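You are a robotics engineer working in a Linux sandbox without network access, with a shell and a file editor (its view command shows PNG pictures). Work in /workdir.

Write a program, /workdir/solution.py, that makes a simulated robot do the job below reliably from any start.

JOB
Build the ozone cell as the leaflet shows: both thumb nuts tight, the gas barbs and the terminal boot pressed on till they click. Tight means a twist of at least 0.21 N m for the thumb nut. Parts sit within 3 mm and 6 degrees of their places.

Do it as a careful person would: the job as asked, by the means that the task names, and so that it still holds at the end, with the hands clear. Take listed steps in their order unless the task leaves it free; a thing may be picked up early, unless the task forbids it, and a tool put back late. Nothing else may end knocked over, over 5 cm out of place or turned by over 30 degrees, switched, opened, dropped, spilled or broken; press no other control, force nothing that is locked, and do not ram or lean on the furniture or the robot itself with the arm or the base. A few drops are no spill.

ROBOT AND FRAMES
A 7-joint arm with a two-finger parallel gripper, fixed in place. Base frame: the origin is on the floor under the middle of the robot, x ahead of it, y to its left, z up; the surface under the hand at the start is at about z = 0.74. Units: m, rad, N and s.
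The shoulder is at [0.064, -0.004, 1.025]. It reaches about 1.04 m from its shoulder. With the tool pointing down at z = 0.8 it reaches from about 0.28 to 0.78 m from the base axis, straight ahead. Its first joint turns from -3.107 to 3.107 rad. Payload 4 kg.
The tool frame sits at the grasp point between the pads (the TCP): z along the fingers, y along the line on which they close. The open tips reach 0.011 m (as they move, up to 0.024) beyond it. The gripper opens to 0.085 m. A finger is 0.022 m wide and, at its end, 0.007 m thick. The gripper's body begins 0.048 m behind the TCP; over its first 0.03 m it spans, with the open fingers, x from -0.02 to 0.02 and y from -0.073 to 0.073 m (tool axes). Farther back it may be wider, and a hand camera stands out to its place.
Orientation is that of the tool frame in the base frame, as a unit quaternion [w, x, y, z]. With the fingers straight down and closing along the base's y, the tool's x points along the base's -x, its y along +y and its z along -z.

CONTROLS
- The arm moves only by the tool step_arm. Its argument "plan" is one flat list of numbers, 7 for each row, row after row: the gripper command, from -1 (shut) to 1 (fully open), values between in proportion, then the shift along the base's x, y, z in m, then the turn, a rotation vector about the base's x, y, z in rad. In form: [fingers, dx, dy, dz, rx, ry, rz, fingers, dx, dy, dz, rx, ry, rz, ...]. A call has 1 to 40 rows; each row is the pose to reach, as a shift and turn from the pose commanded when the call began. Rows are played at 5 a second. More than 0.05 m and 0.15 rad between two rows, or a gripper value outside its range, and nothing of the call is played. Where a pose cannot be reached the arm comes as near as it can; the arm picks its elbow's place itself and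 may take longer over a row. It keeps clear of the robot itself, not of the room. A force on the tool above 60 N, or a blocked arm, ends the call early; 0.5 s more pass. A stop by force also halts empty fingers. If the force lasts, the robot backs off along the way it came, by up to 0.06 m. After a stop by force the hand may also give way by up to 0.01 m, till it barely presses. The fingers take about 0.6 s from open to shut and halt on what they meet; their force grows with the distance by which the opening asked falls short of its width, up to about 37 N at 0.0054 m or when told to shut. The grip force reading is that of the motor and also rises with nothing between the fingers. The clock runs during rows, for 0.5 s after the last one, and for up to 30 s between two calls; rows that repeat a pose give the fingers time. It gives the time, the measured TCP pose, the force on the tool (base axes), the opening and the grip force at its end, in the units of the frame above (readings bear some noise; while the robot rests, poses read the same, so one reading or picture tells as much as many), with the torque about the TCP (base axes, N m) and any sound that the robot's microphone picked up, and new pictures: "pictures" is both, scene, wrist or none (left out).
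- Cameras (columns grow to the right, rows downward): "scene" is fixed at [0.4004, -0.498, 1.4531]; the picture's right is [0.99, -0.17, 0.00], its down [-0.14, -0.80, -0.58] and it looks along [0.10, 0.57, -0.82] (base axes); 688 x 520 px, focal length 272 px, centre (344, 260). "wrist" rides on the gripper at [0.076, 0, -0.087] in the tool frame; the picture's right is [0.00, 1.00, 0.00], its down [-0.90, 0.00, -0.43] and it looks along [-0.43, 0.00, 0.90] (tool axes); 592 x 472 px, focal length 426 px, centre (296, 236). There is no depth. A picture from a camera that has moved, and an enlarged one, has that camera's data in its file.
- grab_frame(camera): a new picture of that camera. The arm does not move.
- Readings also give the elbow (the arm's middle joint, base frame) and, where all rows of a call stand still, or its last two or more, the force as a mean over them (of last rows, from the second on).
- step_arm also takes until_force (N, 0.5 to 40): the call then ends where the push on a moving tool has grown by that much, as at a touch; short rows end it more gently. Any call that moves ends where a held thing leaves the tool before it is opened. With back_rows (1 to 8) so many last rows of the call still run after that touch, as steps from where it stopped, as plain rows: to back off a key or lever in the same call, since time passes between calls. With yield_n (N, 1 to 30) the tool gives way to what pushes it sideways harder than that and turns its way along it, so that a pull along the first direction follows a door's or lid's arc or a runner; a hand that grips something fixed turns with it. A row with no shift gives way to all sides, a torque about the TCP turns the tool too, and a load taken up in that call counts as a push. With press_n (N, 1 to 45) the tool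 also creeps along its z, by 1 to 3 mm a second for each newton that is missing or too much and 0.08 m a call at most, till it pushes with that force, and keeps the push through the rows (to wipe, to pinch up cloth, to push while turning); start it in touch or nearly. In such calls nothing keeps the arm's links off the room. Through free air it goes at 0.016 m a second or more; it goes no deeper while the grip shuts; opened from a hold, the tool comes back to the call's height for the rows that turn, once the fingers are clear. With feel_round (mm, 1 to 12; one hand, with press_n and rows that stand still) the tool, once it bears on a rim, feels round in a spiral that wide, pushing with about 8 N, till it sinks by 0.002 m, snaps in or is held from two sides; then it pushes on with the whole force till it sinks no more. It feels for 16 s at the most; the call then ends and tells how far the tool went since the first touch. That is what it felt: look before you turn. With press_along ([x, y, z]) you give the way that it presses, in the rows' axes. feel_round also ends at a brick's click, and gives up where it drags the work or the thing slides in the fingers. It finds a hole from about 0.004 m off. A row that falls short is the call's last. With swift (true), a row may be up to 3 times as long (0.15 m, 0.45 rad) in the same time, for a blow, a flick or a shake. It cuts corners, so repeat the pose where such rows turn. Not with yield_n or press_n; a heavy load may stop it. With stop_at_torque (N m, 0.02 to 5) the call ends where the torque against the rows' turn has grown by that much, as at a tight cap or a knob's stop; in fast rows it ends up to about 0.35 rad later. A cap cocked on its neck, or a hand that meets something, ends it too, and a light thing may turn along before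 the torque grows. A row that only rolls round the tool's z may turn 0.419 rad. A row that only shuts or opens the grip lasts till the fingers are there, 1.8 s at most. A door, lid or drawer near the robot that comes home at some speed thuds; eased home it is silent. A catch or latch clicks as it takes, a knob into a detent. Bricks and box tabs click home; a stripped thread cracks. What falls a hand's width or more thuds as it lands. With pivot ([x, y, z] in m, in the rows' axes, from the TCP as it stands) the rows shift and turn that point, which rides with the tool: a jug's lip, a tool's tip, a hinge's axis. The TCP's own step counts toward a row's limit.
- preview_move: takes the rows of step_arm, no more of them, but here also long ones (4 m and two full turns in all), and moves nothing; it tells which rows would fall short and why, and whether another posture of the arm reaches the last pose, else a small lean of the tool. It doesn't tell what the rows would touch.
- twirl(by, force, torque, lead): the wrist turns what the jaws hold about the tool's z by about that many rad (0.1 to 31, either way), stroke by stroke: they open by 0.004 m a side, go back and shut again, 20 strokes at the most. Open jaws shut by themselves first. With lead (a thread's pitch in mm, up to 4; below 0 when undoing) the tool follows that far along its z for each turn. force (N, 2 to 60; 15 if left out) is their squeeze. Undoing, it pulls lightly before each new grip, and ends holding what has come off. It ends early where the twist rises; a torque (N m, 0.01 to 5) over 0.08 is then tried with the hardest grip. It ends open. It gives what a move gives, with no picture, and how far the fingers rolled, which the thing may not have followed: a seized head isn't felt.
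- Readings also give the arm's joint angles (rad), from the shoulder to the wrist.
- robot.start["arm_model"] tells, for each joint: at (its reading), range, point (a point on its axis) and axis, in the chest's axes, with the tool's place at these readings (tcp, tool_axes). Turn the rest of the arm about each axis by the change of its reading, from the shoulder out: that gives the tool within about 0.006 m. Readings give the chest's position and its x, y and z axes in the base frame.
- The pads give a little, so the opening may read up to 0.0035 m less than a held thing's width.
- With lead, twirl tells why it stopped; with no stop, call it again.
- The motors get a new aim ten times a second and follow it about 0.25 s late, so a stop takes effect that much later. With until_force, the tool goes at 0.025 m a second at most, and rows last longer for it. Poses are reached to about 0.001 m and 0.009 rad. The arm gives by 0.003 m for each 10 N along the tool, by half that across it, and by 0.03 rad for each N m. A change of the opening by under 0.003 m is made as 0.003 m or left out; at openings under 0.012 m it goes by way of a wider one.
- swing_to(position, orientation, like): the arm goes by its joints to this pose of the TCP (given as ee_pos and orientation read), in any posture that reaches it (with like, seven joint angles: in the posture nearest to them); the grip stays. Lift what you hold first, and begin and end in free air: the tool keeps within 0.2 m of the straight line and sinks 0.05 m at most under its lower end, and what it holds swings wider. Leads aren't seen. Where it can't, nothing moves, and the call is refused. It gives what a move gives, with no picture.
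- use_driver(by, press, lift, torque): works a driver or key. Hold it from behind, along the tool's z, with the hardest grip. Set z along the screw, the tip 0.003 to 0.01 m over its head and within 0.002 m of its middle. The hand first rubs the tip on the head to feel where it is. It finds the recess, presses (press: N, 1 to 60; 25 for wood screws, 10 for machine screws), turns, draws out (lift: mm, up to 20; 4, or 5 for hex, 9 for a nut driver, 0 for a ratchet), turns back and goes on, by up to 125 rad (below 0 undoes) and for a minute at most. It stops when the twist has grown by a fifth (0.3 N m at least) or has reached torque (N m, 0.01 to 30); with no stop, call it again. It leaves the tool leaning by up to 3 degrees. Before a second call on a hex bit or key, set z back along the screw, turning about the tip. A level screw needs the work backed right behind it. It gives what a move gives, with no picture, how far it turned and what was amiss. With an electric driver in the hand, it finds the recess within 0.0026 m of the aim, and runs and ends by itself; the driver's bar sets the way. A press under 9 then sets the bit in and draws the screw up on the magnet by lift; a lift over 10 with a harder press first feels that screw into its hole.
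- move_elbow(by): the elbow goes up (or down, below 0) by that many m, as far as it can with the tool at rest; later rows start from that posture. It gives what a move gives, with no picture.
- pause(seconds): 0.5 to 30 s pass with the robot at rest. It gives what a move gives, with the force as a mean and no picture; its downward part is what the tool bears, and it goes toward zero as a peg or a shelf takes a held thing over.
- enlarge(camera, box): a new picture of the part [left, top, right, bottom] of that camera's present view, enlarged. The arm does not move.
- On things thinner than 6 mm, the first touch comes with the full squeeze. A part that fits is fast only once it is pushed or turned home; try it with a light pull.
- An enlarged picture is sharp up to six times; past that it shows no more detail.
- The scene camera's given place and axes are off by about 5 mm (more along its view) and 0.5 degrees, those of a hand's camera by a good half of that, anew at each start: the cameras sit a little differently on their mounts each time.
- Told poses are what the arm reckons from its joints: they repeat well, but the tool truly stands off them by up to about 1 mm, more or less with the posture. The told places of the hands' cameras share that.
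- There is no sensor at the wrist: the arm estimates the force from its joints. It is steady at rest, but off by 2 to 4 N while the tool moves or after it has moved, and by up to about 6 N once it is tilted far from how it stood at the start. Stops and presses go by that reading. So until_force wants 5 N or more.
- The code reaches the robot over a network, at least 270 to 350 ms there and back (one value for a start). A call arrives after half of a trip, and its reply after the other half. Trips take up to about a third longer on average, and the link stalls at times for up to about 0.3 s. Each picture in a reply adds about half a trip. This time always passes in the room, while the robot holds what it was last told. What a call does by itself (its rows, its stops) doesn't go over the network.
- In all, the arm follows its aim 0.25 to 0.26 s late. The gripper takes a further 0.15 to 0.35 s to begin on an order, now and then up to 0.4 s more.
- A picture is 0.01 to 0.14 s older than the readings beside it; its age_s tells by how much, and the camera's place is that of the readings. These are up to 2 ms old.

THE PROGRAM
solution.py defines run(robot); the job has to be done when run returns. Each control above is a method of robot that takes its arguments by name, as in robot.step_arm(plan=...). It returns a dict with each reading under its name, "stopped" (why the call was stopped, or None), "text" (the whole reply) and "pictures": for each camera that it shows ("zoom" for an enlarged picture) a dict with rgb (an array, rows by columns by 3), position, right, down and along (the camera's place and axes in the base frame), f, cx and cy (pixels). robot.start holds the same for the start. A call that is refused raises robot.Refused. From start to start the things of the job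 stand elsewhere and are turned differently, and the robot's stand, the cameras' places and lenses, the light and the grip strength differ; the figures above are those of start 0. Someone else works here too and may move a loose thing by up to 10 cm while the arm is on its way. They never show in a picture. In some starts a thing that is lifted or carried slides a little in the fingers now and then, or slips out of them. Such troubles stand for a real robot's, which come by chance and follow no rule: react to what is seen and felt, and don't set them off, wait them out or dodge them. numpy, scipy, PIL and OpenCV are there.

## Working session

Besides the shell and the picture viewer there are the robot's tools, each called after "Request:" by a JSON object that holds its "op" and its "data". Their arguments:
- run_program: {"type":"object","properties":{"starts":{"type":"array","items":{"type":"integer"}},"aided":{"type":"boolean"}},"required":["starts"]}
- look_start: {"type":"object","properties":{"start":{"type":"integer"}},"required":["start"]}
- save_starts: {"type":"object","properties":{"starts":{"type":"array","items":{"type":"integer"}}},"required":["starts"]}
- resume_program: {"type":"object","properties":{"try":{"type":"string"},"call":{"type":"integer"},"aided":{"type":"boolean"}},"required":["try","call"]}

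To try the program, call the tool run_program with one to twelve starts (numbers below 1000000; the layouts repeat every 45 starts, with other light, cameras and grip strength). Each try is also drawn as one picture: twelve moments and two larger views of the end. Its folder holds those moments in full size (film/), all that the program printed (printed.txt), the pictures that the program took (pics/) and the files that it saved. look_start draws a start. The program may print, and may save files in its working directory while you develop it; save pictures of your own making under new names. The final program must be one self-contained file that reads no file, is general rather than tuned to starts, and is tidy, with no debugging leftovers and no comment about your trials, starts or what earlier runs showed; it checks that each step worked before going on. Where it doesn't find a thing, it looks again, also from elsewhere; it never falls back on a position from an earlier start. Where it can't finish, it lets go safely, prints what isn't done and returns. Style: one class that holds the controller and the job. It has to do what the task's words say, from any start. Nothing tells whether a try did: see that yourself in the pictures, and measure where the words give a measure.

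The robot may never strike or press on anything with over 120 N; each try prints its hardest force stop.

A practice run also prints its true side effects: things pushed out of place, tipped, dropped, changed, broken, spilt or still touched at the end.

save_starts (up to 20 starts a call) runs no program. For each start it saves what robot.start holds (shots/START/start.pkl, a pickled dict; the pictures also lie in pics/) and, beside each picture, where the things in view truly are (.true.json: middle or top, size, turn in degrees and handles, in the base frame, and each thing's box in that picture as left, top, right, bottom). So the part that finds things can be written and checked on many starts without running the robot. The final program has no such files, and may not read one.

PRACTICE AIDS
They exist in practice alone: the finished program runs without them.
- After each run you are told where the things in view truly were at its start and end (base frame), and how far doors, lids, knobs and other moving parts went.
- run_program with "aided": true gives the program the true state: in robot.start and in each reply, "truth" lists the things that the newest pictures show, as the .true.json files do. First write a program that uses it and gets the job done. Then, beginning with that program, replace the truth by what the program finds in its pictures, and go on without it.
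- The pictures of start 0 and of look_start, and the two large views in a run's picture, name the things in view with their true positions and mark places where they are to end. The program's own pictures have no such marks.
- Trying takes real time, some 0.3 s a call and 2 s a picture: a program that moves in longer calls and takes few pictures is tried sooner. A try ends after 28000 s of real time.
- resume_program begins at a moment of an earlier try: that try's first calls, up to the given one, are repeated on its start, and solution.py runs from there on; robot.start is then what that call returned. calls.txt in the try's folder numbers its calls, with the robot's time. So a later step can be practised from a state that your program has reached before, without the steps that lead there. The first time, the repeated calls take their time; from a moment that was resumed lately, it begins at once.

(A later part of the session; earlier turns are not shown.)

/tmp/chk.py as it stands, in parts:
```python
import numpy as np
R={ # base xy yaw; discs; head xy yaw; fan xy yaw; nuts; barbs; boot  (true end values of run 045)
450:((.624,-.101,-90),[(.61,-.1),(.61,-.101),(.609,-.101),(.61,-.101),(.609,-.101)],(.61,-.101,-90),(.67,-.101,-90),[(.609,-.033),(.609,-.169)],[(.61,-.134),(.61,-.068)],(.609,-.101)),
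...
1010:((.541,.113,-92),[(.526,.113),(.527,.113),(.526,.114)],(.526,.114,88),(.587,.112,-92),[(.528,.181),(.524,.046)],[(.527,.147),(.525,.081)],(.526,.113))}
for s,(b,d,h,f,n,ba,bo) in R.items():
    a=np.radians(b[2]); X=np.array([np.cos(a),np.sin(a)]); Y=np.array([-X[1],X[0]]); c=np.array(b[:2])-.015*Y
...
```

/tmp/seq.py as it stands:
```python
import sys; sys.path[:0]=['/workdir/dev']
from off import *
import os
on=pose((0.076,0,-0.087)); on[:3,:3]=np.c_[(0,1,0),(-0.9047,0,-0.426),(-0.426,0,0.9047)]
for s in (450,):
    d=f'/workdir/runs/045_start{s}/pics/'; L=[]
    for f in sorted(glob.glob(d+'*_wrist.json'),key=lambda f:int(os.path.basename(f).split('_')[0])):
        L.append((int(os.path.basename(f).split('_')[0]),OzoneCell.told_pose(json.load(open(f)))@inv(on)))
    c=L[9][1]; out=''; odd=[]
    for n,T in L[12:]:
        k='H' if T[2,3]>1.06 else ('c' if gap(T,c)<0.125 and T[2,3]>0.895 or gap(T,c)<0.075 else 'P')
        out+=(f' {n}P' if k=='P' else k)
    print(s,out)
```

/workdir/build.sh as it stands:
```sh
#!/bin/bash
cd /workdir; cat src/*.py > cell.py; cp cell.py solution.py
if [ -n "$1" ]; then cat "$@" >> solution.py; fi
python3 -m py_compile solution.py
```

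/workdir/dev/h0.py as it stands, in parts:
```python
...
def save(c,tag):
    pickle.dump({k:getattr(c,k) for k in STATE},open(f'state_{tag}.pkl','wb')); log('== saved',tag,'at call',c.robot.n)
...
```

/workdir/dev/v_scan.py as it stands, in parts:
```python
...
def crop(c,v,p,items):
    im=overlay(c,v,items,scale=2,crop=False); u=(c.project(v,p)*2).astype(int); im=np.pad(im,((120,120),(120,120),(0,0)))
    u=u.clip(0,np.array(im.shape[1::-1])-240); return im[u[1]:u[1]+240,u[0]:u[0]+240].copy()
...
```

```bash
cd /workdir; for x in 051_start1002 051_start1008; do echo "=== $x"; n=$(grep -n '^take (.*False' runs/$x/log.txt | head -1 | cut -d: -f1); sed -n "$((n-8)),$((n+6))p" runs/$x/log.txt | grep -v '^      ' | cut -c1-170; done; echo; grep "^   #" runs/051_start1008/log.txt | sed -n 38,80p | cut -c1-130; cmp cell.py solution.py && echo plain; awk 'length>120' solution.py | wc -l
```

```text
=== 051_start1002
plan (seal/u[670. 232.]s1.86 seal) -> plan(0.24 rest=None lean=0) 0.4s
   #26 step_arm 4r  t 65.8 [669.8 232.7 792.5] F [ 0. -1. -0.] w 0.042 0.1   
   #27 step_arm 1r {'until_force': 8} t 67.7 [669.8 232.8 764.7] F [ 2.  0. -1.] w 0.042 0.1   
   #28 step_arm 1r  t 70.0 [670.  232.8 765.4] F [ 2.  0. -1.] w 0.0291 14.5   
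   #29 step_arm 2r  t 71.3 [670.1 232.8 765.4] F [ 2.  0. -1.] w 0.0291 14.9   
   #30 step_arm 5r  t 73.0 [669.3 232.7 848.1] F [0. 0. 0.] w 0.0264 0.1 stopped in row 5: the held thing left the tool; the commanded pose is now the measured one  
   #31 step_arm 1r  t 74.3 [669.6 232.5 847.7] F [ 1.  1. -0.] w 0.0423 0.2   
   #32 step_arm 1r  t 75.5 [669.5 233.1 864.6] F [ 1.  1. -2.] w 0.0423 0.0   
take (seal/u[670. 232.]s1.86 T[670.4 232.1 764.6] 0.034) -> False 0.0s
plan (seal/u[670. 232.]s1.86 seal) -> plan(0.24 rest=None lean=0) 0.4s
   #33 step_arm 1r  t 76.9 [669.6 233.  864.5] F [ 1.  1. -2.] w 0.0423 0.1   
   #34 grab_frame
observe  -> (seal/u[666. 232.]s1.85) 0.1s
confirm (seal/u[670. 232.]s1.86) -> seal/u[666. 232.]s1.85 0.1s
plan (seal/u[666. 232.]s1.85 seal) -> plan(0.24 rest=None lean=0) 0.4s
=== 051_start1008
plan (tube/u[ 616. -469.]s1.93 tube) -> plan(1.39 rest=None lean=10) 1.1s
   #89 step_arm 4r  t 167.9 [ 613.1 -466.9  853.5] F [-3. -1.  1.] w 0.0324 0.2   
   #90 step_arm 1r {'until_force': 8} t 169.8 [ 613.  -466.7  826.7] F [-1.  0.  2.] w 0.0324 0.0   
   #91 step_arm 1r  t 171.4 [ 613.1 -466.6  827.2] F [-1.  0.  3.] w 0.0231 42.8   
   #92 step_arm 2r  t 172.7 [ 613.1 -466.6  827.2] F [-0.  0.  3.] w 0.0231 43.0   
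   #93 step_arm 5r  t 174.4 [ 613.1 -467.   927.5] F [-2. -0.  1.] w 0.0 30.7 stopped in row 5: the held thing left the tool; the commanded pose is now the measured one  
   #94 step_arm 1r  t 175.9 [ 613.  -466.8  927.8] F [ 0. -2. -0.] w 0.0321 0.0   
   #95 step_arm 1r  t 177.0 [ 612.8 -466.9  927. ] F [-0. -0.  1.] w 0.0321 0.1   
take (tube/u[ 616. -469.]s1.93 T[ 613.6 -467.8  827. ] 0.024) -> False 0.0s
plan (tube/u[ 616. -469.]s1.93 tube) -> plan(1.39 rest=None lean=10) 1.1s
   #96 step_arm 1r  t 179.2 [ 612.8 -466.9  927. ] F [-0. -0.  1.] w 0.0321 0.1   
   #97 grab_frame
observe  -> (tube/u[ 617. -469.]s1.94) 0.1s
confirm (tube/u[ 616. -469.]s1.93) -> tube/u[ 617. -469.]s1.94 0.2s
plan (tube/u[ 617. -469.]s1.94 tube) -> plan(1.39 rest=None lean=10) 1.1s

   #38 step_arm 2r  t 95.0 [656.7 -91.1 943.6] F [-1. -0. -0.] w 0.0423 0.0   
   #39 step_arm 1r  t 96.1 [626.8 -87.4 943.2] F [1. 0. 0.] w 0.0423 0.0   
   #40 grab_frame
   #41 step_arm 1r  t 99.5 [627.1 -87.5 943.1] F [ 1. -1.  1.] w 0.0285 0.2   
   #42 swing_to   t 103.2 [ 676.8 -267.9  961.9] F [ 0. -3. -1.] w 0.0285 0.1   
   #43 swing_to   t 106.7 [ 615.3 -101.1  950.4] F [ 2. -3.  0.] w 0.0285 0.0   
   #44 step_arm 1r  t 107.8 [645.  -93.7 950. ] F [-1. -3.  2.] w 0.0285 0.1   
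   #45 step_arm 2r {'until_force': 8} t 110.3 [644.9 -94.6 906.4] F [ 0. -2.  2.] w 0.0285 0.0   
   #46 step_arm 1r  t 111.6 [644.9 -94.6 906.9] F [ 0. -2.  2.] w 0.0204 0.0   
   #47 step_arm 3r {'until_force': 30.0} t 113.9 [644.8 -94.  896.3] F [-1.  0.  1.] w 0.0204 0.1 stopped in row 1: FORCE;  
   #48 step_arm 1r  t 114.9 [644.5 -94.5 892.7] F [-0. -2.  2.] w 0.0204 0.2   
   #49 step_arm 1r  t 116.0 [644.4 -94.4 888.4] F [-2. -2.  3.] w 0.0204 0.0   
   #50 step_arm 1r  t 117.0 [644.8 -95.  885.7] F [-0. -2.  4.] w 0.0204 0.1   
   #51 step_arm 1r  t 118.1 [644.7 -95.1 885.6] F [-2. -2. 10.] w 0.0204 0.8   
   #52 step_arm 1r  t 119.1 [644.4 -94.9 884.2] F [-3. -4. 14.] w 0.0204 0.0   
   #53 step_arm 1r  t 120.2 [644.5 -94.7 882.2] F [-5. -2. 19.] w 0.0204 0.6   
   #54 step_arm 1r  t 121.2 [644.2 -94.9 876.4] F [-1. -3. 16.] w 0.0204 0.2   
   #55 step_arm 1r  t 122.3 [643.6 -94.9 871.4] F [-2. -2. 15.] w 0.0204 0.4   
   #56 step_arm 1r  t 123.3 [643.2 -94.9 868.4] F [-2. -1. 16.] w 0.0204 0.5   
   #57 step_arm 1r  t 124.4 [643.3 -95.  865.1] F [-2. -1. 17.] w 0.0204 0.0   
   #58 step_arm 1r  t 125.4 [643.2 -95.1 861.2] F [-2. -2. 16.] w 0.0204 0.2   
   #59 step_arm 1r  t 126.5 [643.3 -95.3 856.7] F [-2. -2. 16.] w 0.0204 0.4   
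   #60 step_arm 1r  t 127.5 [643.3 -95.4 853.5] F [-3. -1. 15.] w 0.0204 0.8   
   #61 step_arm 1r  t 128.6 [643.3 -95.4 849.5] F [-3. -0. 16.] w 0.0204 0.0   
   #62 step_arm 1r  t 129.7 [643.5 -95.1 845.3] F [-3. -3. 18.] w 0.0204 0.2   
   #63 step_arm 1r  t 130.8 [643.1 -95.2 842.6] F [-2. -1. 18.] w 0.0204 0.1   
   #64 step_arm 1r  t 131.8 [643.1 -95.1 839.1] F [-2. -2. 19.] w 0.0204 0.2   
   #65 step_arm 1r  t 132.9 [643.3 -95.4 834.4] F [-2. -1. 19.] w 0.0204 0.8   
   #66 step_arm 1r  t 134.0 [643.1 -95.1 830.4] F [-2. -3. 17.] w 0.0204 0.2   
   #67 step_arm 1r  t 135.1 [643.3 -95.3 826.1] F [-1. -1. 17.] w 0.0204 0.2   
   #68 step_arm 1r  t 136.1 [643.4 -95.4 822.1] F [-4. -1. 17.] w 0.0204 0.5   
   #69 step_arm 1r  t 137.2 [643.  -95.5 819.6] F [-3. -1. 19.] w 0.0204 0.6   
   #70 step_arm 1r  t 138.2 [643.  -95.1 815.6] F [-2.  0. 19.] w 0.0204 0.3   
   #71 step_arm 1r  t 139.3 [643.1 -95.2 812.2] F [-1. -1. 18.] w 0.0204 0.0   
   #72 step_arm 1r  t 140.3 [643.  -95.3 808.1] F [-1. -1. 19.] w 0.0204 0.5   
   #73 step_arm 1r  t 141.4 [643.  -95.5 804.5] F [-1. -1. 20.] w 0.0204 0.3   
   #74 step_arm 1r  t 142.4 [642.9 -95.3 799.3] F [-1. -2. 20.] w 0.0204 0.9   
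   #75 step_arm 1r  t 143.5 [642.8 -95.4 796.5] F [-1. -1. 20.] w 0.0204 0.5   
   #76 step_arm 1r  t 144.5 [643.9 -95.4 792.5] F [-3. -1. 21.] w 0.0204 0.7   
   #77 step_arm 1r  t 145.6 [643.8 -95.4 792.4] F [-6. -0. 26.] w 0.0204 0.7   
   #78 step_arm 1r  t 146.6 [643.6 -95.4 792.3] F [-5.  0. 31.] w 0.0204 0.2   
   #79 step_arm 1r  t 147.7 [643.5 -95.5 792.2] F [-6. -1. 37.] w 0.0204 0.5   
   #80 step_arm 1r  t 148.8 [643.5 -95.5 792. ] F [-6. -0. 42.] w 0.0207 1.1   
plain
0
```

```bash
cd /workdir; ./build.sh; cmp cell.py solution.py && cp solution.py dev/solution_052.py
```

```text
(no output)
```

Request:
{"op": "run_program", "data": {"starts": [1011,1012,1013,1014,1015,1016,1017,1018,1019,1020,1021,1022]}}

```text
start 1011: the program ran to its end; ended at 1374 s after 550 calls; force stops 0; side effects: none; picture: runs/052_start1011/film.png
truly, at the start (base frame, m): cell base middle [0.612, -0.132, 0.819], turned -89.0 degrees; tube seal middle [0.67, 0.09, 0.744], turned -135.0 degrees; tube seal middle [0.58, 0.31, 0.744], turned -64.0 degrees; ceramic tube middle [0.375, -0.211, 0.782], turned -153.0 degrees; cooling disc middle [0.408, 0.204, 0.745], turned -75.0 degrees; cell spacer middle [0.601, 0.2, 0.744], turned -5.0 degrees; cooling disc middle [0.379, 0.054, 0.745], turned 150.0 degrees; cell spacer middle [0.384, -0.062, 0.744], turned 115.0 degrees; cooling disc middle [0.635, 0.391, 0.745], turned 76.0 degrees; cell spacer middle [0.718, 0.023, 0.744], turned 106.0 degrees; cooling disc middle [0.392, 0.315, 0.745], turned 120.0 degrees; cell spacer middle [0.737, 0.325, 0.744], turned -166.0 degrees; cooling disc middle [0.536, 0.058, 0.745], turned 86.0 degrees; cell head middle [0.716, -0.443, 0.75], turned -86.0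 degrees; cell fan middle [0.377, -0.488, 0.77], turned -64.0 degrees; thumb nut middle [0.455, -0.392, 0.747], turned -123.0 degrees
truly, at the end (base frame, m): cell base middle [0.612, -0.132, 0.819], turned -89.0 degrees; cooling disc middle [0.597, -0.133, 0.792], turned -133.0 degrees; cooling disc middle [0.597, -0.132, 0.827], turned 151.0 degrees; cooling disc middle [0.597, -0.132, 0.845], turned 76.0 degrees; cooling disc middle [0.596, -0.131, 0.809], turned 137.0 degrees; cooling disc middle [0.597, -0.132, 0.774], turned 82.0 degrees; cell head middle [0.598, -0.132, 0.872], turned 91.0 degrees; cell fan middle [0.658, -0.131, 0.791], turned -89.0 degrees; thumb nut middle [0.598, -0.2, 0.884], turned -136.0 degrees; gas barb middle [0.598, -0.165, 0.891], turned -117.0 degrees; thumb nut middle [0.596, -0.064, 0.884], turned 37.0 degrees; gas barb middle [0.597, -0.099, 0.891], turned 45.0 degrees; terminal boot middle [0.597, -0.132, 0.892], turned -164.0 degrees
The cell is built: both nuts are tight, and the boot, the barbs and the fan are home.

start 1012: the program ran to its end; ended at 1251 s after 465 calls; force stops 0; side effects: none; picture: runs/052_start1012/film.png
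truly, at the start (base frame, m): cell base middle [0.554, 0.148, 0.819], turned -167.0 degrees; tube seal middle [0.437, 0.303, 0.744], turned 138.0 degrees; tube seal middle [0.439, -0.076, 0.744], turned -2.0 degrees; ceramic tube middle [0.783, -0.133, 0.782], turned 43.0 degrees; cooling disc middle [0.633, 0.496, 0.745], turned -62.0 degrees; cell spacer middle [0.726, 0.349, 0.744], turned 173.0 degrees; cooling disc middle [0.452, 0.508, 0.745], turned 164.0 degrees; cell spacer middle [0.74, 0.21, 0.744], turned 18.0 degrees; cooling disc middle [0.641, 0.38, 0.745], turned 19.0 degrees; cell spacer middle [0.686, 0.276, 0.744], turned 9.0 degrees; cooling disc middle [0.665, 0.604, 0.745], turned 100.0 degrees; cell spacer middle [0.537, 0.385, 0.744], turned 57.0 degrees; cooling disc middle [0.574, 0.279, 0.745], turned 174.0 degrees; cell head middle [0.512, -0.18, 0.75], turned 18.0 degrees; cell fan middle [0.658, -0.302, 0.77], turned -100.0 degrees; thumb nut middle [0.574, -0.037, 0.747], turned 134.0 degrees
truly, at the end (base frame, m): cell base middle [0.554, 0.149, 0.819], turned -166.0 degrees; cooling disc middle [0.55, 0.165, 0.827], turned -79.0 degrees; cooling disc middle [0.55, 0.164, 0.792], turned 163.0 degrees; cooling disc middle [0.55, 0.164, 0.809], turned -1.0 degrees; cooling disc middle [0.55, 0.164, 0.845], turned 53.0 degrees; cooling disc middle [0.55, 0.164, 0.774], turned 177.0 degrees; cell head middle [0.551, 0.163, 0.872], turned 14.0 degrees; cell fan middle [0.565, 0.105, 0.791], turned 14.0 degrees; thumb nut middle [0.617, 0.18, 0.884], turned 118.0 degrees; gas barb middle [0.519, 0.155, 0.891], turned -76.0 degrees; thumb nut middle [0.484, 0.148, 0.884], turned 26.0 degrees; gas barb middle [0.583, 0.171, 0.891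], turned -80.0 degrees; terminal boot middle [0.55, 0.164, 0.892], turned -91.0 degrees
The cell is built: both nuts are tight, and the boot, the barbs and the fan are home.

start 1013: the program ran to its end; ended at 1538 s after 630 calls; force stops 1, the hardest at 60 N; side effects: none; picture: runs/052_start1013/film.png
truly, at the start (base frame, m): cell base middle [0.624, -0.067, 0.819], turned 76.0 degrees; tube seal middle [0.433, -0.187, 0.744], turned -134.0 degrees; tube seal middle [0.417, 0.26, 0.744], turned -180.0 degrees; ceramic tube middle [0.498, -0.048, 0.782], turned -11.0 degrees; cooling disc middle [0.551, 0.126, 0.745], turned -96.0 degrees; cell spacer middle [0.721, 0.205, 0.744], turned 16.0 degrees; cooling disc middle [0.616, 0.267, 0.745], turned -110.0 degrees; cell spacer middle [0.438, 0.185, 0.744], turned -7.0 degrees; cooling disc middle [0.653, 0.105, 0.745], turned -155.0 degrees; cell spacer middle [0.482, 0.28, 0.744], turned -140.0 degrees; cooling disc middle [0.535, 0.459, 0.745], turned -149.0 degrees; cell spacer middle [0.749, 0.356, 0.744], turned 149.0 degrees; cooling disc middle [0.601, 0.375, 0.745], turned 0.0 degrees; cell head middle [0.591, -0.382, 0.75], turned -79.0 degrees; cell fan middle [0.435, -0.414, 0.77], turned -72.0 degrees; thumb nut middle [0.491, -0.211, 0.747], turned 102.0 degrees
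truly, at the end (base frame, m): cell base middle [0.624, -0.068, 0.819], turned 76.0 degrees; cooling disc middle [0.638, -0.072, 0.792], turned -89.0 degrees; cooling disc middle [0.638, -0.071, 0.809], turned -111.0 degrees; cooling disc middle [0.638, -0.071, 0.774], turned -146.0 degrees; cooling disc middle [0.638, -0.072, 0.845], turned -178.0 degrees; cooling disc middle [0.639, -0.071, 0.827], turned 1.0 degrees; cell head middle [0.639, -0.072, 0.872], turned 76.0 degrees; cell fan middle [0.581, -0.057, 0.791], turned -104.0 degrees; thumb nut middle [0.655, -0.005, 0.884], turned 169.0 degrees; gas barb middle [0.631, -0.104, 0.891], turned -120.0 degrees; thumb nut middle [0.622, -0.137, 0.884], turned 57.0 degrees; gas barb middle [0.646, -0.04, 0.891], turned 123.0 degrees; terminal boot middle [0.639, -0.071, 0.892], turned -30.0 degrees
The cell is built: both nuts are tight, and the boot, the barbs and the fan are home.

start 1014: the program ran to its end; ended at 1467 s after 599 calls; force stops 0; side effects: none; picture: runs/052_start1014/film.png
truly, at the start (base frame, m): cell base middle [0.679, -0.002, 0.819], turned 85.0 degrees; tube seal middle [0.646, 0.246, 0.744], turned 79.0 degrees; tube seal middle [0.664, 0.479, 0.744], turned -97.0 degrees; ceramic tube middle [0.435, -0.266, 0.782], turned -177.0 degrees; cooling disc middle [0.556, 0.237, 0.745], turned 130.0 degrees; cell spacer middle [0.746, 0.249, 0.744], turned -73.0 degrees; cooling disc middle [0.472, 0.083, 0.745], turned 51.0 degrees; cell spacer middle [0.425, 0.389, 0.744], turned -33.0 degrees; cooling disc middle [0.675, 0.338, 0.745], turned 142.0 degrees; cell spacer middle [0.568, 0.354, 0.744], turned 84.0 degrees; cooling disc middle [0.493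, 0.574, 0.745], turned -134.0 degrees; cell spacer middle [0.433, 0.284, 0.744], turned -33.0 degrees; cooling disc middle [0.754, 0.49, 0.745], turned 47.0 degrees; cell head middle [0.556, -0.201, 0.75], turned -157.0 degrees; cell fan middle [0.566, -0.397, 0.77], turned -69.0 degrees; thumb nut middle [0.467, -0.36, 0.747], turned 135.0 degrees
truly, at the end (base frame, m): cell base middle [0.679, -0.002, 0.819], turned 85.0 degrees; cooling disc middle [0.694, -0.003, 0.774], turned 132.0 degrees; cooling disc middle [0.694, -0.003, 0.809], turned 66.0 degrees; cooling disc middle [0.694, -0.003, 0.792], turned 132.0 degrees; cooling disc middle [0.693, -0.003, 0.845], turned -138.0 degrees; cooling disc middle [0.693, -0.004, 0.827], turned 27.0 degrees; cell head middle [0.694, -0.003, 0.872], turned -95.0 degrees; cell fan middle [0.634, 0.002, 0.791], turned -95.0 degrees; thumb nut middle [0.688, -0.071, 0.884], turned 48.0 degrees; gas barb middle [0.697, 0.03, 0.891], turned 149.0 degrees; thumb nut middle [0.7, 0.064, 0.884], turned -1.0 degrees; gas barb middle [0.691, -0.036, 0.891], turned -173.0 degrees; terminal boot middle [0.694, -0.004, 0.892], turned 140.0 degrees
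The cell is built: both nuts are tight, and the boot, the barbs and the fan are home.

start 1015: the program ran to its end; ended at 1319 s after 499 calls; force stops 0; side effects: none; picture: runs/052_start1015/film.png
truly, at the start (base frame, m): cell base middle [0.612, 0.007, 0.819], turned -89.0 degrees; tube seal middle [0.443, -0.009, 0.744], turned 76.0 degrees; tube seal middle [0.74, 0.028, 0.744], turned 125.0 degrees; ceramic tube middle [0.429, -0.077, 0.782], turned 113.0 degrees; cooling disc middle [0.635, 0.268, 0.745], turned -115.0 degrees; cell spacer middle [0.5, 0.181, 0.744], turned -82.0 degrees; cooling disc middle [0.627, 0.539, 0.745], turned 88.0 degrees; cell spacer middle [0.588, 0.453, 0.744], turned 90.0 degrees; cooling disc middle [0.865, 0.314, 0.745], turned 115.0 degrees; cell spacer middle [0.437, 0.066, 0.744], turned 142.0 degrees; cooling disc middle [0.505, 0.265, 0.745], turned -115.0 degrees; cell spacer middle [0.632, 0.176, 0.744], turned -134.0 degrees; cooling disc middle [0.474, 0.403, 0.745], turned -137.0 degrees; cell head middle [0.766, -0.14, 0.75], turned -86.0 degrees; cell fan middle [0.476, -0.392, 0.77], turned -109.0 degrees; thumb nut middle [0.422, -0.291, 0.747], turned -102.0 degrees
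truly, at the end (base frame, m): cell base middle [0.612, 0.007, 0.819], turned -89.0 degrees; cooling disc middle [0.596, 0.006, 0.809], turned -164.0 degrees; cooling disc middle [0.597, 0.006, 0.845], turned -31.0 degrees; cooling disc middle [0.597, 0.006, 0.827], turned 115.0 degrees; cooling disc middle [0.597, 0.006, 0.774], turned -111.0 degrees; cooling disc middle [0.598, 0.007, 0.792], turned 166.0 degrees; cell head middle [0.598, 0.006, 0.872], turned 91.0 degrees; cell fan middle [0.658, 0.006, 0.791], turned -89.0 degrees; thumb nut middle [0.598, -0.062, 0.884], turned -130.0 degrees; gas barb middle [0.598, -0.027, 0.891], turned -166.0 degrees; thumb nut middle [0.596, 0.074, 0.884], turned -93.0 degrees; gas barb middle [0.597, 0.039, 0.891], turned 150.0 degrees; terminal boot middle [0.597, 0.006, 0.892], turned 122.0 degrees
The cell is built: both nuts are tight, and the boot, the barbs and the fan are home.

start 1016: the program ran to its end; ended at 1362 s after 533 calls; force stops 0; side effects: none; picture: runs/052_start1016/film.png
truly, at the start (base frame, m): cell base middle [0.582, 0.0, 0.819], turned -90.0 degrees; tube seal middle [0.445, 0.496, 0.744], turned -25.0 degrees; tube seal middle [0.573, 0.31, 0.744], turned -114.0 degrees; ceramic tube middle [0.687, -0.092, 0.782], turned 47.0 degrees; cooling disc middle [0.696, 0.174, 0.745], turned -103.0 degrees; cell spacer middle [0.56, 0.142, 0.744], turned 75.0 degrees; cooling disc middle [0.39, 0.394, 0.745], turned 38.0 degrees; cell spacer middle [0.551, 0.39, 0.744], turned 14.0 degrees; cooling disc middle [0.771, 0.377, 0.745], turned -134.0 degrees; cell spacer middle [0.574, 0.218, 0.744], turned 0.0 degrees; cooling disc middle [0.666, 0.323, 0.745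], turned 26.0 degrees; cell spacer middle [0.717, 0.078, 0.744], turned -133.0 degrees; cooling disc middle [0.697, 0.492, 0.745], turned 120.0 degrees; cell head middle [0.389, 0.015, 0.75], turned 93.0 degrees; cell fan middle [0.453, -0.329, 0.77], turned -118.0 degrees; thumb nut middle [0.411, -0.464, 0.747], turned -30.0 degrees
truly, at the end (base frame, m): cell base middle [0.582, 0.0, 0.819], turned -90.0 degrees; cooling disc middle [0.566, 0.0, 0.774], turned -111.0 degrees; cooling disc middle [0.566, 0.0, 0.792], turned 45.0 degrees; cooling disc middle [0.567, 0.0, 0.827], turned 151.0 degrees; cooling disc middle [0.566, 0.0, 0.809], turned 17.0 degrees; cooling disc middle [0.567, 0.0, 0.845], turned 30.0 degrees; cell head middle [0.568, 0.001, 0.872], turned 90.0 degrees; cell fan middle [0.628, 0.0, 0.791], turned -90.0 degrees; thumb nut middle [0.567, 0.068, 0.884], turned 35.0 degrees; gas barb middle [0.568, -0.032, 0.891], turned 167.0 degrees; thumb nut middle [0.567, -0.068, 0.884], turned -102.0 degrees; gas barb middle [0.568, 0.034, 0.891], turned 120.0 degrees; terminal boot middle [0.567, 0.0, 0.892], turned 73.0 degrees
The cell is built: both nuts are tight, and the boot, the barbs and the fan are home.

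start 1017: the program ran to its end; ended at 1297 s after 497 calls; force stops 0; side effects: none; picture: runs/052_start1017/film.png
truly, at the start (base frame, m): cell base middle [0.575, 0.052, 0.819], turned -87.0 degrees; tube seal middle [0.558, -0.105, 0.744], turned -150.0 degrees; tube seal middle [0.454, 0.089, 0.744], turned 179.0 degrees; ceramic tube middle [0.704, -0.366, 0.782], turned 71.0 degrees; cooling disc middle [0.709, 0.267, 0.745], turned 167.0 degrees; cell spacer middle [0.679, 0.489, 0.744], turned 151.0 degrees; cooling disc middle [0.292, 0.365, 0.745], turned 27.0 degrees; cell spacer middle [0.434, 0.171, 0.744], turned 13.0 degrees; cooling disc middle [0.33, 0.179, 0.745], turned -173.0 degrees; cell spacer middle [0.493, 0.345, 0.744], turned 35.0 degrees; cooling disc middle [0.376, 0.321, 0.745], turned 3.0 degrees; cell spacer middle [0.6, 0.232, 0.744], turned 81.0 degrees; cooling disc middle [0.62, 0.398, 0.745], turned -80.0 degrees; cell head middle [0.415, -0.108, 0.75], turned -67.0 degrees; cell fan middle [0.414, -0.306, 0.77], turned -117.0 degrees; thumb nut middle [0.312, -0.103, 0.747], turned 145.0 degrees
truly, at the end (base frame, m): cell base middle [0.575, 0.052, 0.819], turned -87.0 degrees; cooling disc middle [0.56, 0.05, 0.792], turned 164.0 degrees; cooling disc middle [0.561, 0.05, 0.827], turned 79.0 degrees; cooling disc middle [0.561, 0.05, 0.774], turned 171.0 degrees; cooling disc middle [0.56, 0.05, 0.809], turned -14.0 degrees; cooling disc middle [0.56, 0.051, 0.845], turned -17.0 degrees; cell head middle [0.56, 0.052, 0.872], turned 93.0 degrees; cell fan middle [0.621, 0.055, 0.791], turned -87.0 degrees; thumb nut middle [0.556, 0.119, 0.884], turned 150.0 degrees; gas barb middle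 [0.562, 0.019, 0.891], turned 116.0 degrees; thumb nut middle [0.564, -0.017, 0.884], turned -43.0 degrees; gas barb middle [0.558, 0.085, 0.891], turned 154.0 degrees; terminal boot middle [0.56, 0.051, 0.892], turned -128.0 degrees
The cell is built: both nuts are tight, and the boot, the barbs and the fan are home.

start 1018: the program ran to its end; ended at 1278 s after 491 calls; force stops 0; side effects: none; picture: runs/052_start1018/film.png
truly, at the start (base frame, m): cell base middle [0.432, 0.103, 0.819], turned 18.0 degrees; tube seal middle [0.494, 0.358, 0.744], turned 132.0 degrees; tube seal middle [0.589, 0.034, 0.744], turned 121.0 degrees; ceramic tube middle [0.658, -0.098, 0.782], turned 49.0 degrees; cooling disc middle [0.309, 0.409, 0.745], turned 69.0 degrees; cell spacer middle [0.677, 0.286, 0.744], turned -172.0 degrees; cooling disc middle [0.564, 0.278, 0.745], turned -106.0 degrees; cell spacer middle [0.322, 0.292, 0.744], turned 78.0 degrees; cooling disc middle [0.612, 0.484, 0.745], turned -97.0 degrees; cell spacer middle [0.542, 0.576, 0.744], turned -34.0 degrees; cooling disc middle [0.407, 0.478, 0.745], turned -5.0 degrees; cell spacer middle [0.58, 0.188, 0.744], turned 74.0 degrees; cooling disc middle [0.406, 0.329, 0.745], turned -40.0 degrees; cell head middle [0.47, -0.153, 0.75], turned 68.0 degrees; cell fan middle [0.323, -0.267, 0.77], turned -105.0 degrees; thumb nut middle [0.337, -0.163, 0.747], turned 132.0 degrees
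truly, at the end (base frame, m): cell base middle [0.431, 0.104, 0.819], turned 17.0 degrees; cooling disc middle [0.435, 0.089, 0.792], turned 59.0 degrees; cooling disc middle [0.435, 0.09, 0.774], turned -115.0 degrees; cooling disc middle [0.435, 0.09, 0.827], turned -114.0 degrees; cooling disc middle [0.435, 0.089, 0.845], turned -18.0 degrees; cooling disc middle [0.436, 0.091, 0.809], turned -58.0 degrees; cell head middle [0.436, 0.089, 0.872], turned 18.0 degrees; cell fan middle [0.418, 0.147, 0.791], turned 17.0 degrees; thumb nut middle [0.371, 0.069, 0.884], turned 121.0 degrees; gas barb middle [0.404, 0.079, 0.891], turned 112.0 degrees; thumb nut middle [0.501, 0.11, 0.884], turned 138.0 degrees; gas barb middle [0.467, 0.099, 0.891], turned 107.0 degrees; terminal boot middle [0.436, 0.089, 0.892], turned 123.0 degrees
The cell is built: both nuts are tight, and the boot, the barbs and the fan are home.

start 1019: the program ran to its end; ended at 1308 s after 497 calls; force stops 0; side effects: none; picture: runs/052_start1019/film.png
truly, at the start (base frame, m): cell base middle [0.644, -0.078, 0.819], turned -90.0 degrees; tube seal middle [0.355, 0.367, 0.744], turned 55.0 degrees; tube seal middle [0.38, 0.067, 0.744], turned -154.0 degrees; ceramic tube middle [0.717, -0.252, 0.782], turned -26.0 degrees; cooling disc middle [0.691, 0.402, 0.745], turned 33.0 degrees; cell spacer middle [0.569, 0.275, 0.744], turned -136.0 degrees; cooling disc middle [0.428, 0.321, 0.745], turned 85.0 degrees; cell spacer middle [0.397, 0.002, 0.744], turned -24.0 degrees; cooling disc middle [0.594, 0.06, 0.745], turned 179.0 degrees; cell spacer middle [0.668, 0.248, 0.744], turned 153.0 degrees; cooling disc middle [0.529, 0.181, 0.745], turned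 -31.0 degrees; cell spacer middle [0.329, 0.131, 0.744], turned -85.0 degrees; cooling disc middle [0.535, 0.478, 0.745], turned 105.0 degrees; cell head middle [0.496, -0.184, 0.75], turned -73.0 degrees; cell fan middle [0.458, -0.443, 0.77], turned -64.0 degrees; thumb nut middle [0.463, 0.019, 0.747], turned 86.0 degrees
truly, at the end (base frame, m): cell base middle [0.644, -0.078, 0.819], turned -90.0 degrees; cooling disc middle [0.629, -0.077, 0.809], turned -32.0 degrees; cooling disc middle [0.629, -0.078, 0.827], turned 104.0 degrees; cooling disc middle [0.629, -0.078, 0.774], turned 89.0 degrees; cooling disc middle [0.629, -0.078, 0.792], turned -31.0 degrees; cooling disc middle [0.629, -0.078, 0.845], turned 105.0 degrees; cell head middle [0.629, -0.078, 0.872], turned -89.0 degrees; cell fan middle [0.69, -0.078, 0.791], turned -90.0 degrees; thumb nut middle [0.629, -0.01, 0.884], turned 163.0 degrees; gas barb middle [0.629, -0.045, 0.891], turned 151.0 degrees; thumb nut middle [0.629, -0.146, 0.884], turned 156.0 degrees; gas barb middle [0.63, -0.111, 0.891], turned -171.0 degrees; terminal boot middle [0.629, -0.078, 0.892], turned -176.0 degrees
The cell is built: both nuts are tight, and the boot, the barbs and the fan are home.

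start 1020: the program ran to its end; ended at 1432 s after 610 calls; force stops 0; side effects: none; picture: runs/052_start1020/film.png
truly, at the start (base frame, m): cell base middle [0.61, -0.038, 0.819], turned -81.0 degrees; tube seal middle [0.38, 0.3, 0.744], turned -13.0 degrees; tube seal middle [0.693, 0.106, 0.744], turned -85.0 degrees; ceramic tube middle [0.479, -0.24, 0.782], turned 65.0 degrees; cooling disc middle [0.484, 0.395, 0.745], turned 168.0 degrees; cell spacer middle [0.411, 0.119, 0.744], turned -119.0 degrees; cooling disc middle [0.416, -0.107, 0.745], turned -60.0 degrees; cell spacer middle [0.489, 0.161, 0.744], turned 150.0 degrees; cooling disc middle [0.579, 0.33, 0.745], turned 140.0 degrees; cell spacer middle [0.732, -0.124, 0.744], turned -123.0 degrees; cooling disc middle [0.727, 0.389, 0.745], turned 77.0 degrees; cell spacer middle [0.511, 0.243, 0.744], turned -46.0 degrees; cooling disc middle [0.635, 0.223, 0.745], turned 172.0 degrees; cell head middle [0.39, -0.481, 0.75], turned 123.0 degrees; cell fan middle [0.508, -0.405, 0.77], turned -104.0 degrees; thumb nut middle [0.519, -0.316, 0.747], turned -160.0 degrees
truly, at the end (base frame, m): cell base middle [0.611, -0.038, 0.819], turned -81.0 degrees; cooling disc middle [0.597, -0.041, 0.827], turned 162.0 degrees; cooling disc middle [0.596, -0.041, 0.774], turned -67.0 degrees; cooling disc middle [0.596, -0.041, 0.809], turned 135.0 degrees; cooling disc middle [0.597, -0.041, 0.845], turned -5.0 degrees; cooling disc middle [0.596, -0.04, 0.792], turned 170.0 degrees; cell head middle [0.596, -0.041, 0.872], turned 99.0 degrees; cell fan middle [0.656, -0.031, 0.791], turned -81.0 degrees; thumb nut middle [0.585, 0.027, 0.884], turned -91.0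 degrees; gas barb middle [0.601, -0.073, 0.891], turned -110.0 degrees; thumb nut middle [0.606, -0.108, 0.884], turned 145.0 degrees; gas barb middle [0.591, -0.008, 0.891], turned 104.0 degrees; terminal boot middle [0.596, -0.04, 0.892], turned -156.0 degrees
The cell is built: both nuts are tight, and the boot, the barbs and the fan are home.

start 1021: the program ran to its end; ended at 1270 s after 493 calls; force stops 0; side effects: none; picture: runs/052_start1021/film.png
truly, at the start (base frame, m): cell base middle [0.607, -0.048, 0.819], turned 38.0 degrees; tube seal middle [0.712, 0.179, 0.744], turned 104.0 degrees; tube seal middle [0.725, -0.229, 0.744], turned 167.0 degrees; ceramic tube middle [0.64, -0.187, 0.782], turned 157.0 degrees; cooling disc middle [0.607, 0.29, 0.745], turned 86.0 degrees; cell spacer middle [0.547, 0.108, 0.744], turned -95.0 degrees; cooling disc middle [0.569, 0.199, 0.745], turned 114.0 degrees; cell spacer middle [0.417, -0.202, 0.744], turned -143.0 degrees; cooling disc middle [0.655, 0.413, 0.745], turned -63.0 degrees; cell spacer middle [0.449, 0.075, 0.744], turned -113.0 degrees; cooling disc middle [0.494, 0.291, 0.745], turned -124.0 degrees; cell spacer middle [0.444, -0.049, 0.744], turned -52.0 degrees; cooling disc middle [0.723, 0.294, 0.745], turned -172.0 degrees; cell head middle [0.504, -0.378, 0.75], turned 171.0 degrees; cell fan middle [0.47, -0.471, 0.77], turned -94.0 degrees; thumb nut middle [0.418, -0.459, 0.747], turned -103.0 degrees
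truly, at the end (base frame, m): cell base middle [0.608, -0.048, 0.819], turned 38.0 degrees; cooling disc middle [0.617, -0.059, 0.792], turned 76.0 degrees; cooling disc middle [0.617, -0.059, 0.774], turned 103.0 degrees; cooling disc middle [0.617, -0.059, 0.845], turned -69.0 degrees; cooling disc middle [0.617, -0.059, 0.809], turned -142.0 degrees; cooling disc middle [0.617, -0.06, 0.827], turned -176.0 degrees; cell head middle [0.617, -0.059, 0.872], turned -142.0 degrees; cell fan middle [0.581, -0.012, 0.791], turned 38.0 degrees; thumb nut middle [0.67, -0.018, 0.884], turned -108.0 degrees; gas barb middle [0.643, -0.039, 0.891], turned 141.0 degrees; thumb nut middle [0.563, -0.102, 0.884], turned -107.0 degrees; gas barb middle [0.591, -0.08, 0.891], turned 129.0 degrees; terminal boot middle [0.617, -0.06, 0.892], turned 128.0 degrees
The cell is built: both nuts are tight, and the boot, the barbs and the fan are home.

start 1022: the program ran to its end; ended at 1307 s after 506 calls; force stops 0; side effects: none; picture: runs/052_start1022/film.png
truly, at the start (base frame, m): cell base middle [0.599, 0.015, 0.819], turned 22.0 degrees; tube seal middle [0.331, -0.005, 0.744], turned 143.0 degrees; tube seal middle [0.406, 0.294, 0.744], turned 58.0 degrees; ceramic tube middle [0.357, -0.137, 0.782], turned 122.0 degrees; cooling disc middle [0.524, 0.44, 0.745], turned -23.0 degrees; cell spacer middle [0.302, 0.091, 0.744], turned -88.0 degrees; cooling disc middle [0.497, 0.184, 0.745], turned -97.0 degrees; cell spacer middle [0.583, 0.275, 0.744], turned 70.0 degrees; cooling disc middle [0.399, 0.393, 0.745], turned -128.0 degrees; cell spacer middle [0.311, 0.283, 0.744], turned 71.0 degrees; cooling disc middle [0.384, 0.164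, 0.745], turned 102.0 degrees; cell spacer middle [0.425, -0.026, 0.744], turned -35.0 degrees; cooling disc middle [0.651, 0.189, 0.745], turned -3.0 degrees; cell head middle [0.399, -0.283, 0.75], turned -101.0 degrees; cell fan middle [0.533, -0.497, 0.77], turned -96.0 degrees; thumb nut middle [0.427, -0.123, 0.747], turned -24.0 degrees
truly, at the end (base frame, m): cell base middle [0.6, 0.015, 0.819], turned 22.0 degrees; cooling disc middle [0.606, 0.001, 0.827], turned -15.0 degrees; cooling disc middle [0.605, 0.001, 0.774], turned -94.0 degrees; cooling disc middle [0.605, 0.001, 0.845], turned -121.0 degrees; cooling disc middle [0.605, 0.001, 0.792], turned 116.0 degrees; cooling disc middle [0.605, 0.0, 0.809], turned -2.0 degrees; cell head middle [0.606, 0.001, 0.872], turned 22.0 degrees; cell fan middle [0.583, 0.057, 0.791], turned -158.0 degrees; thumb nut middle [0.668, 0.026, 0.884], turned -22.0 degrees; gas barb middle [0.576, -0.012, 0.891], turned 114.0 degrees; thumb nut middle [0.542, -0.025, 0.884], turned 123.0 degrees; gas barb middle [0.637, 0.013, 0.891], turned 109.0 degrees; terminal boot middle [0.605, 0.001, 0.892], turned 138.0 degrees
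The cell is built: both nuts are tight, and the boot, the barbs and the fan are home.
```

```bash
cd /workdir; cmp solution.py runs/052_start1022/solution.py && echo "solution.py is the version tried"
python3 - <<'E'
src=open('/tmp/chk.py').read()
R='''R={
1011:((.612,-.132,-89),[(.597,-.133),(.597,-.132),(.596,-.131)],(.598,-.132,91),(.658,-.131,-89),[(.598,-.2),(.596,-.064)],[(.598,-.165),(.597,-.099)],(.597,-.132)),
1012:((.554,.149,-166),[(.55,.165),(.55,.164)],(.551,.163,14),(.565,.105,14),[(.617,.18),(.484,.148)],[(.519,.155),(.583,.171)],(.55,.164)),
1013:((.624,-.068,76),[(.638,-.072),(.638,-.071),(.639,-.071)],(.639,-.072,76),(.581,-.057,-104),[(.655,-.005),(.622,-.137)],[(.631,-.104),(.646,-.04)],(.639,-.071)),
1014:((.679,-.002,85),[(.694,-.003),(.693,-.003),(.693,-.004)],(.694,-.003,-95),(.634,.002,-95),[(.688,-.071),(.7,.064)],[(.697,.03),(.691,-.036)],(.694,-.004)),
1015:((.612,.007,-89),[(.596,.006),(.597,.006),(.598,.007)],(.598,.006,91),(.658,.006,-89),[(.598,-.062),(.596,.074)],[(.598,-.027),(.597,.039)],(.597,.006)),
1016:((.582,0,-90),[(.566,0),(.567,0)],(.568,.001,90),(.628,0,-90),[(.567,.068),(.567,-.068)],[(.568,-.032),(.568,.034)],(.567,0)),
1017:((.575,.052,-87),[(.56,.05),(.561,.05),(.56,.051)],(.56,.052,93),(.621,.055,-87),[(.556,.119),(.564,-.017)],[(.562,.019),(.558,.085)],(.56,.051)),
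1018:((.431,.104,17),[(.435,.089),(.435,.09),(.436,.091)],(.436,.089,18),(.418,.147,17),[(.371,.069),(.501,.11)],[(.404,.079),(.467,.099)],(.436,.089)),
1019:((.644,-.078,-90),[(.629,-.077),(.629,-.078)],(.629,-.078,-89),(.69,-.078,-90),[(.629,-.01),(.629,-.146)],[(.629,-.045),(.63,-.111)],(.629,-.078)),
1020:((.611,-.038,-81),[(.597,-.041),(.596,-.041),(.596,-.04)],(.596,-.041,99),(.656,-.031,-81),[(.585,.027),(.606,-.108)],[(.601,-.073),(.591,-.008)],(.596,-.04)),
1021:((.608,-.048,38),[(.617,-.059),(.617,-.06)],(.617,-.059,-142),(.581,-.012,38),[(.67,-.018),(.563,-.102)],[(.643,-.039),(.591,-.08)],(.617,-.06)),
1022:((.6,.015,22),[(.606,.001),(.605,.001),(.605,0)],(.606,.001,22),(.583,.057,-158),[(.668,.026),(.542,-.025)],[(.576,-.012),(.637,.013)],(.605,.001))}
'''
exec('import numpy as np\n'+R+src[src.index('for s,(b'):])
E
sed -i 's/for s in (450,)/for s in range(1011,1023)/; s/045_start/052_start/' /tmp/seq.py; python3 /tmp/seq.py
python3 - <<'E'
from PIL import Image
ims=[Image.open(f'/workdir/runs/052_start{s}/film.png').crop((709,600,1211,1000)).resize((376,300)) for s in range(1011,1023)]
W=Image.new('RGB',(376*4,900))
for i,m in enumerate(ims): W.paste(m,(376*(i%4),300*(i//4)))
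W.save('/tmp/b.png')
E
```

```text
solution.py is the version tried
1011 mm: disc 1.6 head 1.0 fan 1.0 nut 0.3 barb 0.6 boot 0.3 | deg: head 0 fan 0
1012 mm: disc 1.5 head 0.8 fan 0.4 nut 1.0 barb 0.9 boot 0.6 | deg: head 0 fan 0
1013 mm: disc 0.8 head 0.6 fan 0.7 nut 0.6 barb 0.7 boot 0.8 | deg: head 0 fan 0
1014 mm: disc 1.2 head 0.3 fan 0.2 nut 0.5 barb 0.5 boot 0.7 | deg: head 0 fan 0
1015 mm: disc 1.2 head 1.2 fan 2.0 nut 0.8 barb 0.9 boot 0.7 | deg: head 0 fan 0
1016 mm: disc 1.0 head 1.4 fan 1.0 nut 0.0 barb 1.4 boot 0.0 | deg: head 0 fan 0
1017 mm: disc 1.6 head 0.8 fan 1.2 nut 0.5 barb 0.9 boot 0.2 | deg: head 0 fan 0
1018 mm: disc 1.5 head 0.9 fan 0.2 nut 1.0 barb 1.0 boot 0.9 | deg: head 1 fan 0
1019 mm: disc 1.0 head 0.0 fan 1.0 nut 0.0 barb 1.0 boot 0.0 | deg: head 1 fan 0
1020 mm: disc 1.0 head 0.7 fan 0.6 nut 1.0 barb 0.4 boot 0.4 | deg: head 0 fan 0
1021 mm: disc 0.9 head 0.9 fan 0.9 nut 0.8 barb 0.6 boot 0.3 | deg: head 0 fan 0
1022 mm: disc 1.3 head 0.4 fan 0.3 nut 0.9 barb 1.2 boot 0.6 | deg: head 0 fan 0
1011  34Pcc 83Pcc 110Pcc 132Pcc 166Pcc 185Pcc 204Pcc 225Pcc 245Pcc 264Pcc 282Pcc 300Pccc 345Pccc 380Pccc 427Pccc 474Pcc 501P 513P 527Pcc 554Pcc 583PccH
1012  34Pcc 80Pcc 107Pcc 129Pcc 148Pcc 167Pcc 186Pcc 207Pcc 228Pcc 247Pcc 267Pcc 286Pcc 321Pcc 345Pccc 380Pccc 415Pcc 443Pcc 473Pcc 500PccH
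1013  34Pcc 115Pcc 145Pcc 171Pcc 190Pcc 209Pcc 230Pcc 252Pcc 273P 282P 284Pcc 304Pcc 325Pcc 343Pcc 378Pcc 406P 415P 424P 428P 448Pccc 483P 506PcccH 546P 559Pcc 587P 600P 614Pcc 641Pcc 668PccH
1014  34PH 51Pcc 125Pcc 154Pcc 175Pcc 196Pcc 219Pcc 253Pcc 272Pcc 293Pcc 316Pcc 334Pcc 352Pcc 390Pcc 416Pccc 451Pccc 486P 501Pcc 530Pcc 560Pcc 592PH 606P 625PccH
1015  34Pcc 82Pcc 110Pcc 132Pcc 152Pcc 171Pcc 190Pcc 212Pcc 238Pcc 260Pcc 278Pcc 296Pcc 333Pcc 361Pccc 398Pccc 433Pcc 461P 475Pcc 501Pcc 531PccH
1016  34Pcc 83Pcc 110Pcc 132Pcc 153Pcc 175Pcc 193P 203Pcc 224Pcc 245Pcc 263Pcc 282Pcc 300PH 314Pcc 350Pcc 375Pccc 412Pccc 447PHHHHH 470Pcc 496Pcc 523P 537Pcc 567PccH
1017  34Pcc 82Pcc 109Pcc 129Pcc 148Pcc 170Pcc 191Pcc 214Pcc 234Pcc 253Pcc 271Pcc 291Pcc 329Pcc 355Pccc 390Pccc 425P 438Pcc 459Pcc 487P 500Pcc 529PccH
1018  34Pcc 79Pcc 105Pcc 129Pcc 151Pcc 170Pcc 188Pcc 207Pcc 226P 236Pcc 254P 263PH 269Pcc 288Pcc 306Pcc 341Pcc 363Pccc 397Pccc 434Pcc 462Pcc 492Pcc 524PccH
1019  34Pcc 82Pcc 111Pcc 133Pcc 152Pcc 173Pcc 192Pcc 211Pcc 229Pcc 250Pcc 270Pcc 289Pcc 326Pcc 351Pccc 398Pccc 434P 447Pcc 474Pcc 501Pcc 530PccH
1020  33Pcc 107P 118P 120P 142Pcc 168Pcc 187Pcc 210Pcc 232Pcc 253Pcc 271Pcc 289Pcc 307Pcc 325Pcc 343Pcc 379Pcc 406Pccc 454P 462PH 469Pccc 515Pcc 542Pcc 573P 587PH 601P 615Pcc 643PccH
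1021  34Pcc 79Pcc 107Pcc 126Pcc 161Pcc 180Pcc 199Pcc 219Pcc 240Pcc 260Pcc 280Pcc 298Pcc 337Pcc 362Pccc 399Pccc 435Pcc 465Pcc 491Pcc 521PccH
1022  34Pcc 81Pcc 109Pcc 129Pcc 148Pcc 169Pcc 190Pcc 209Pcc 228Pcc 246Pcc 265Pcc 283Pcc 322Pcc 345Pccc 392Pccc 434P 447Pcc 474Pcc 504Pcc 540PccH
```

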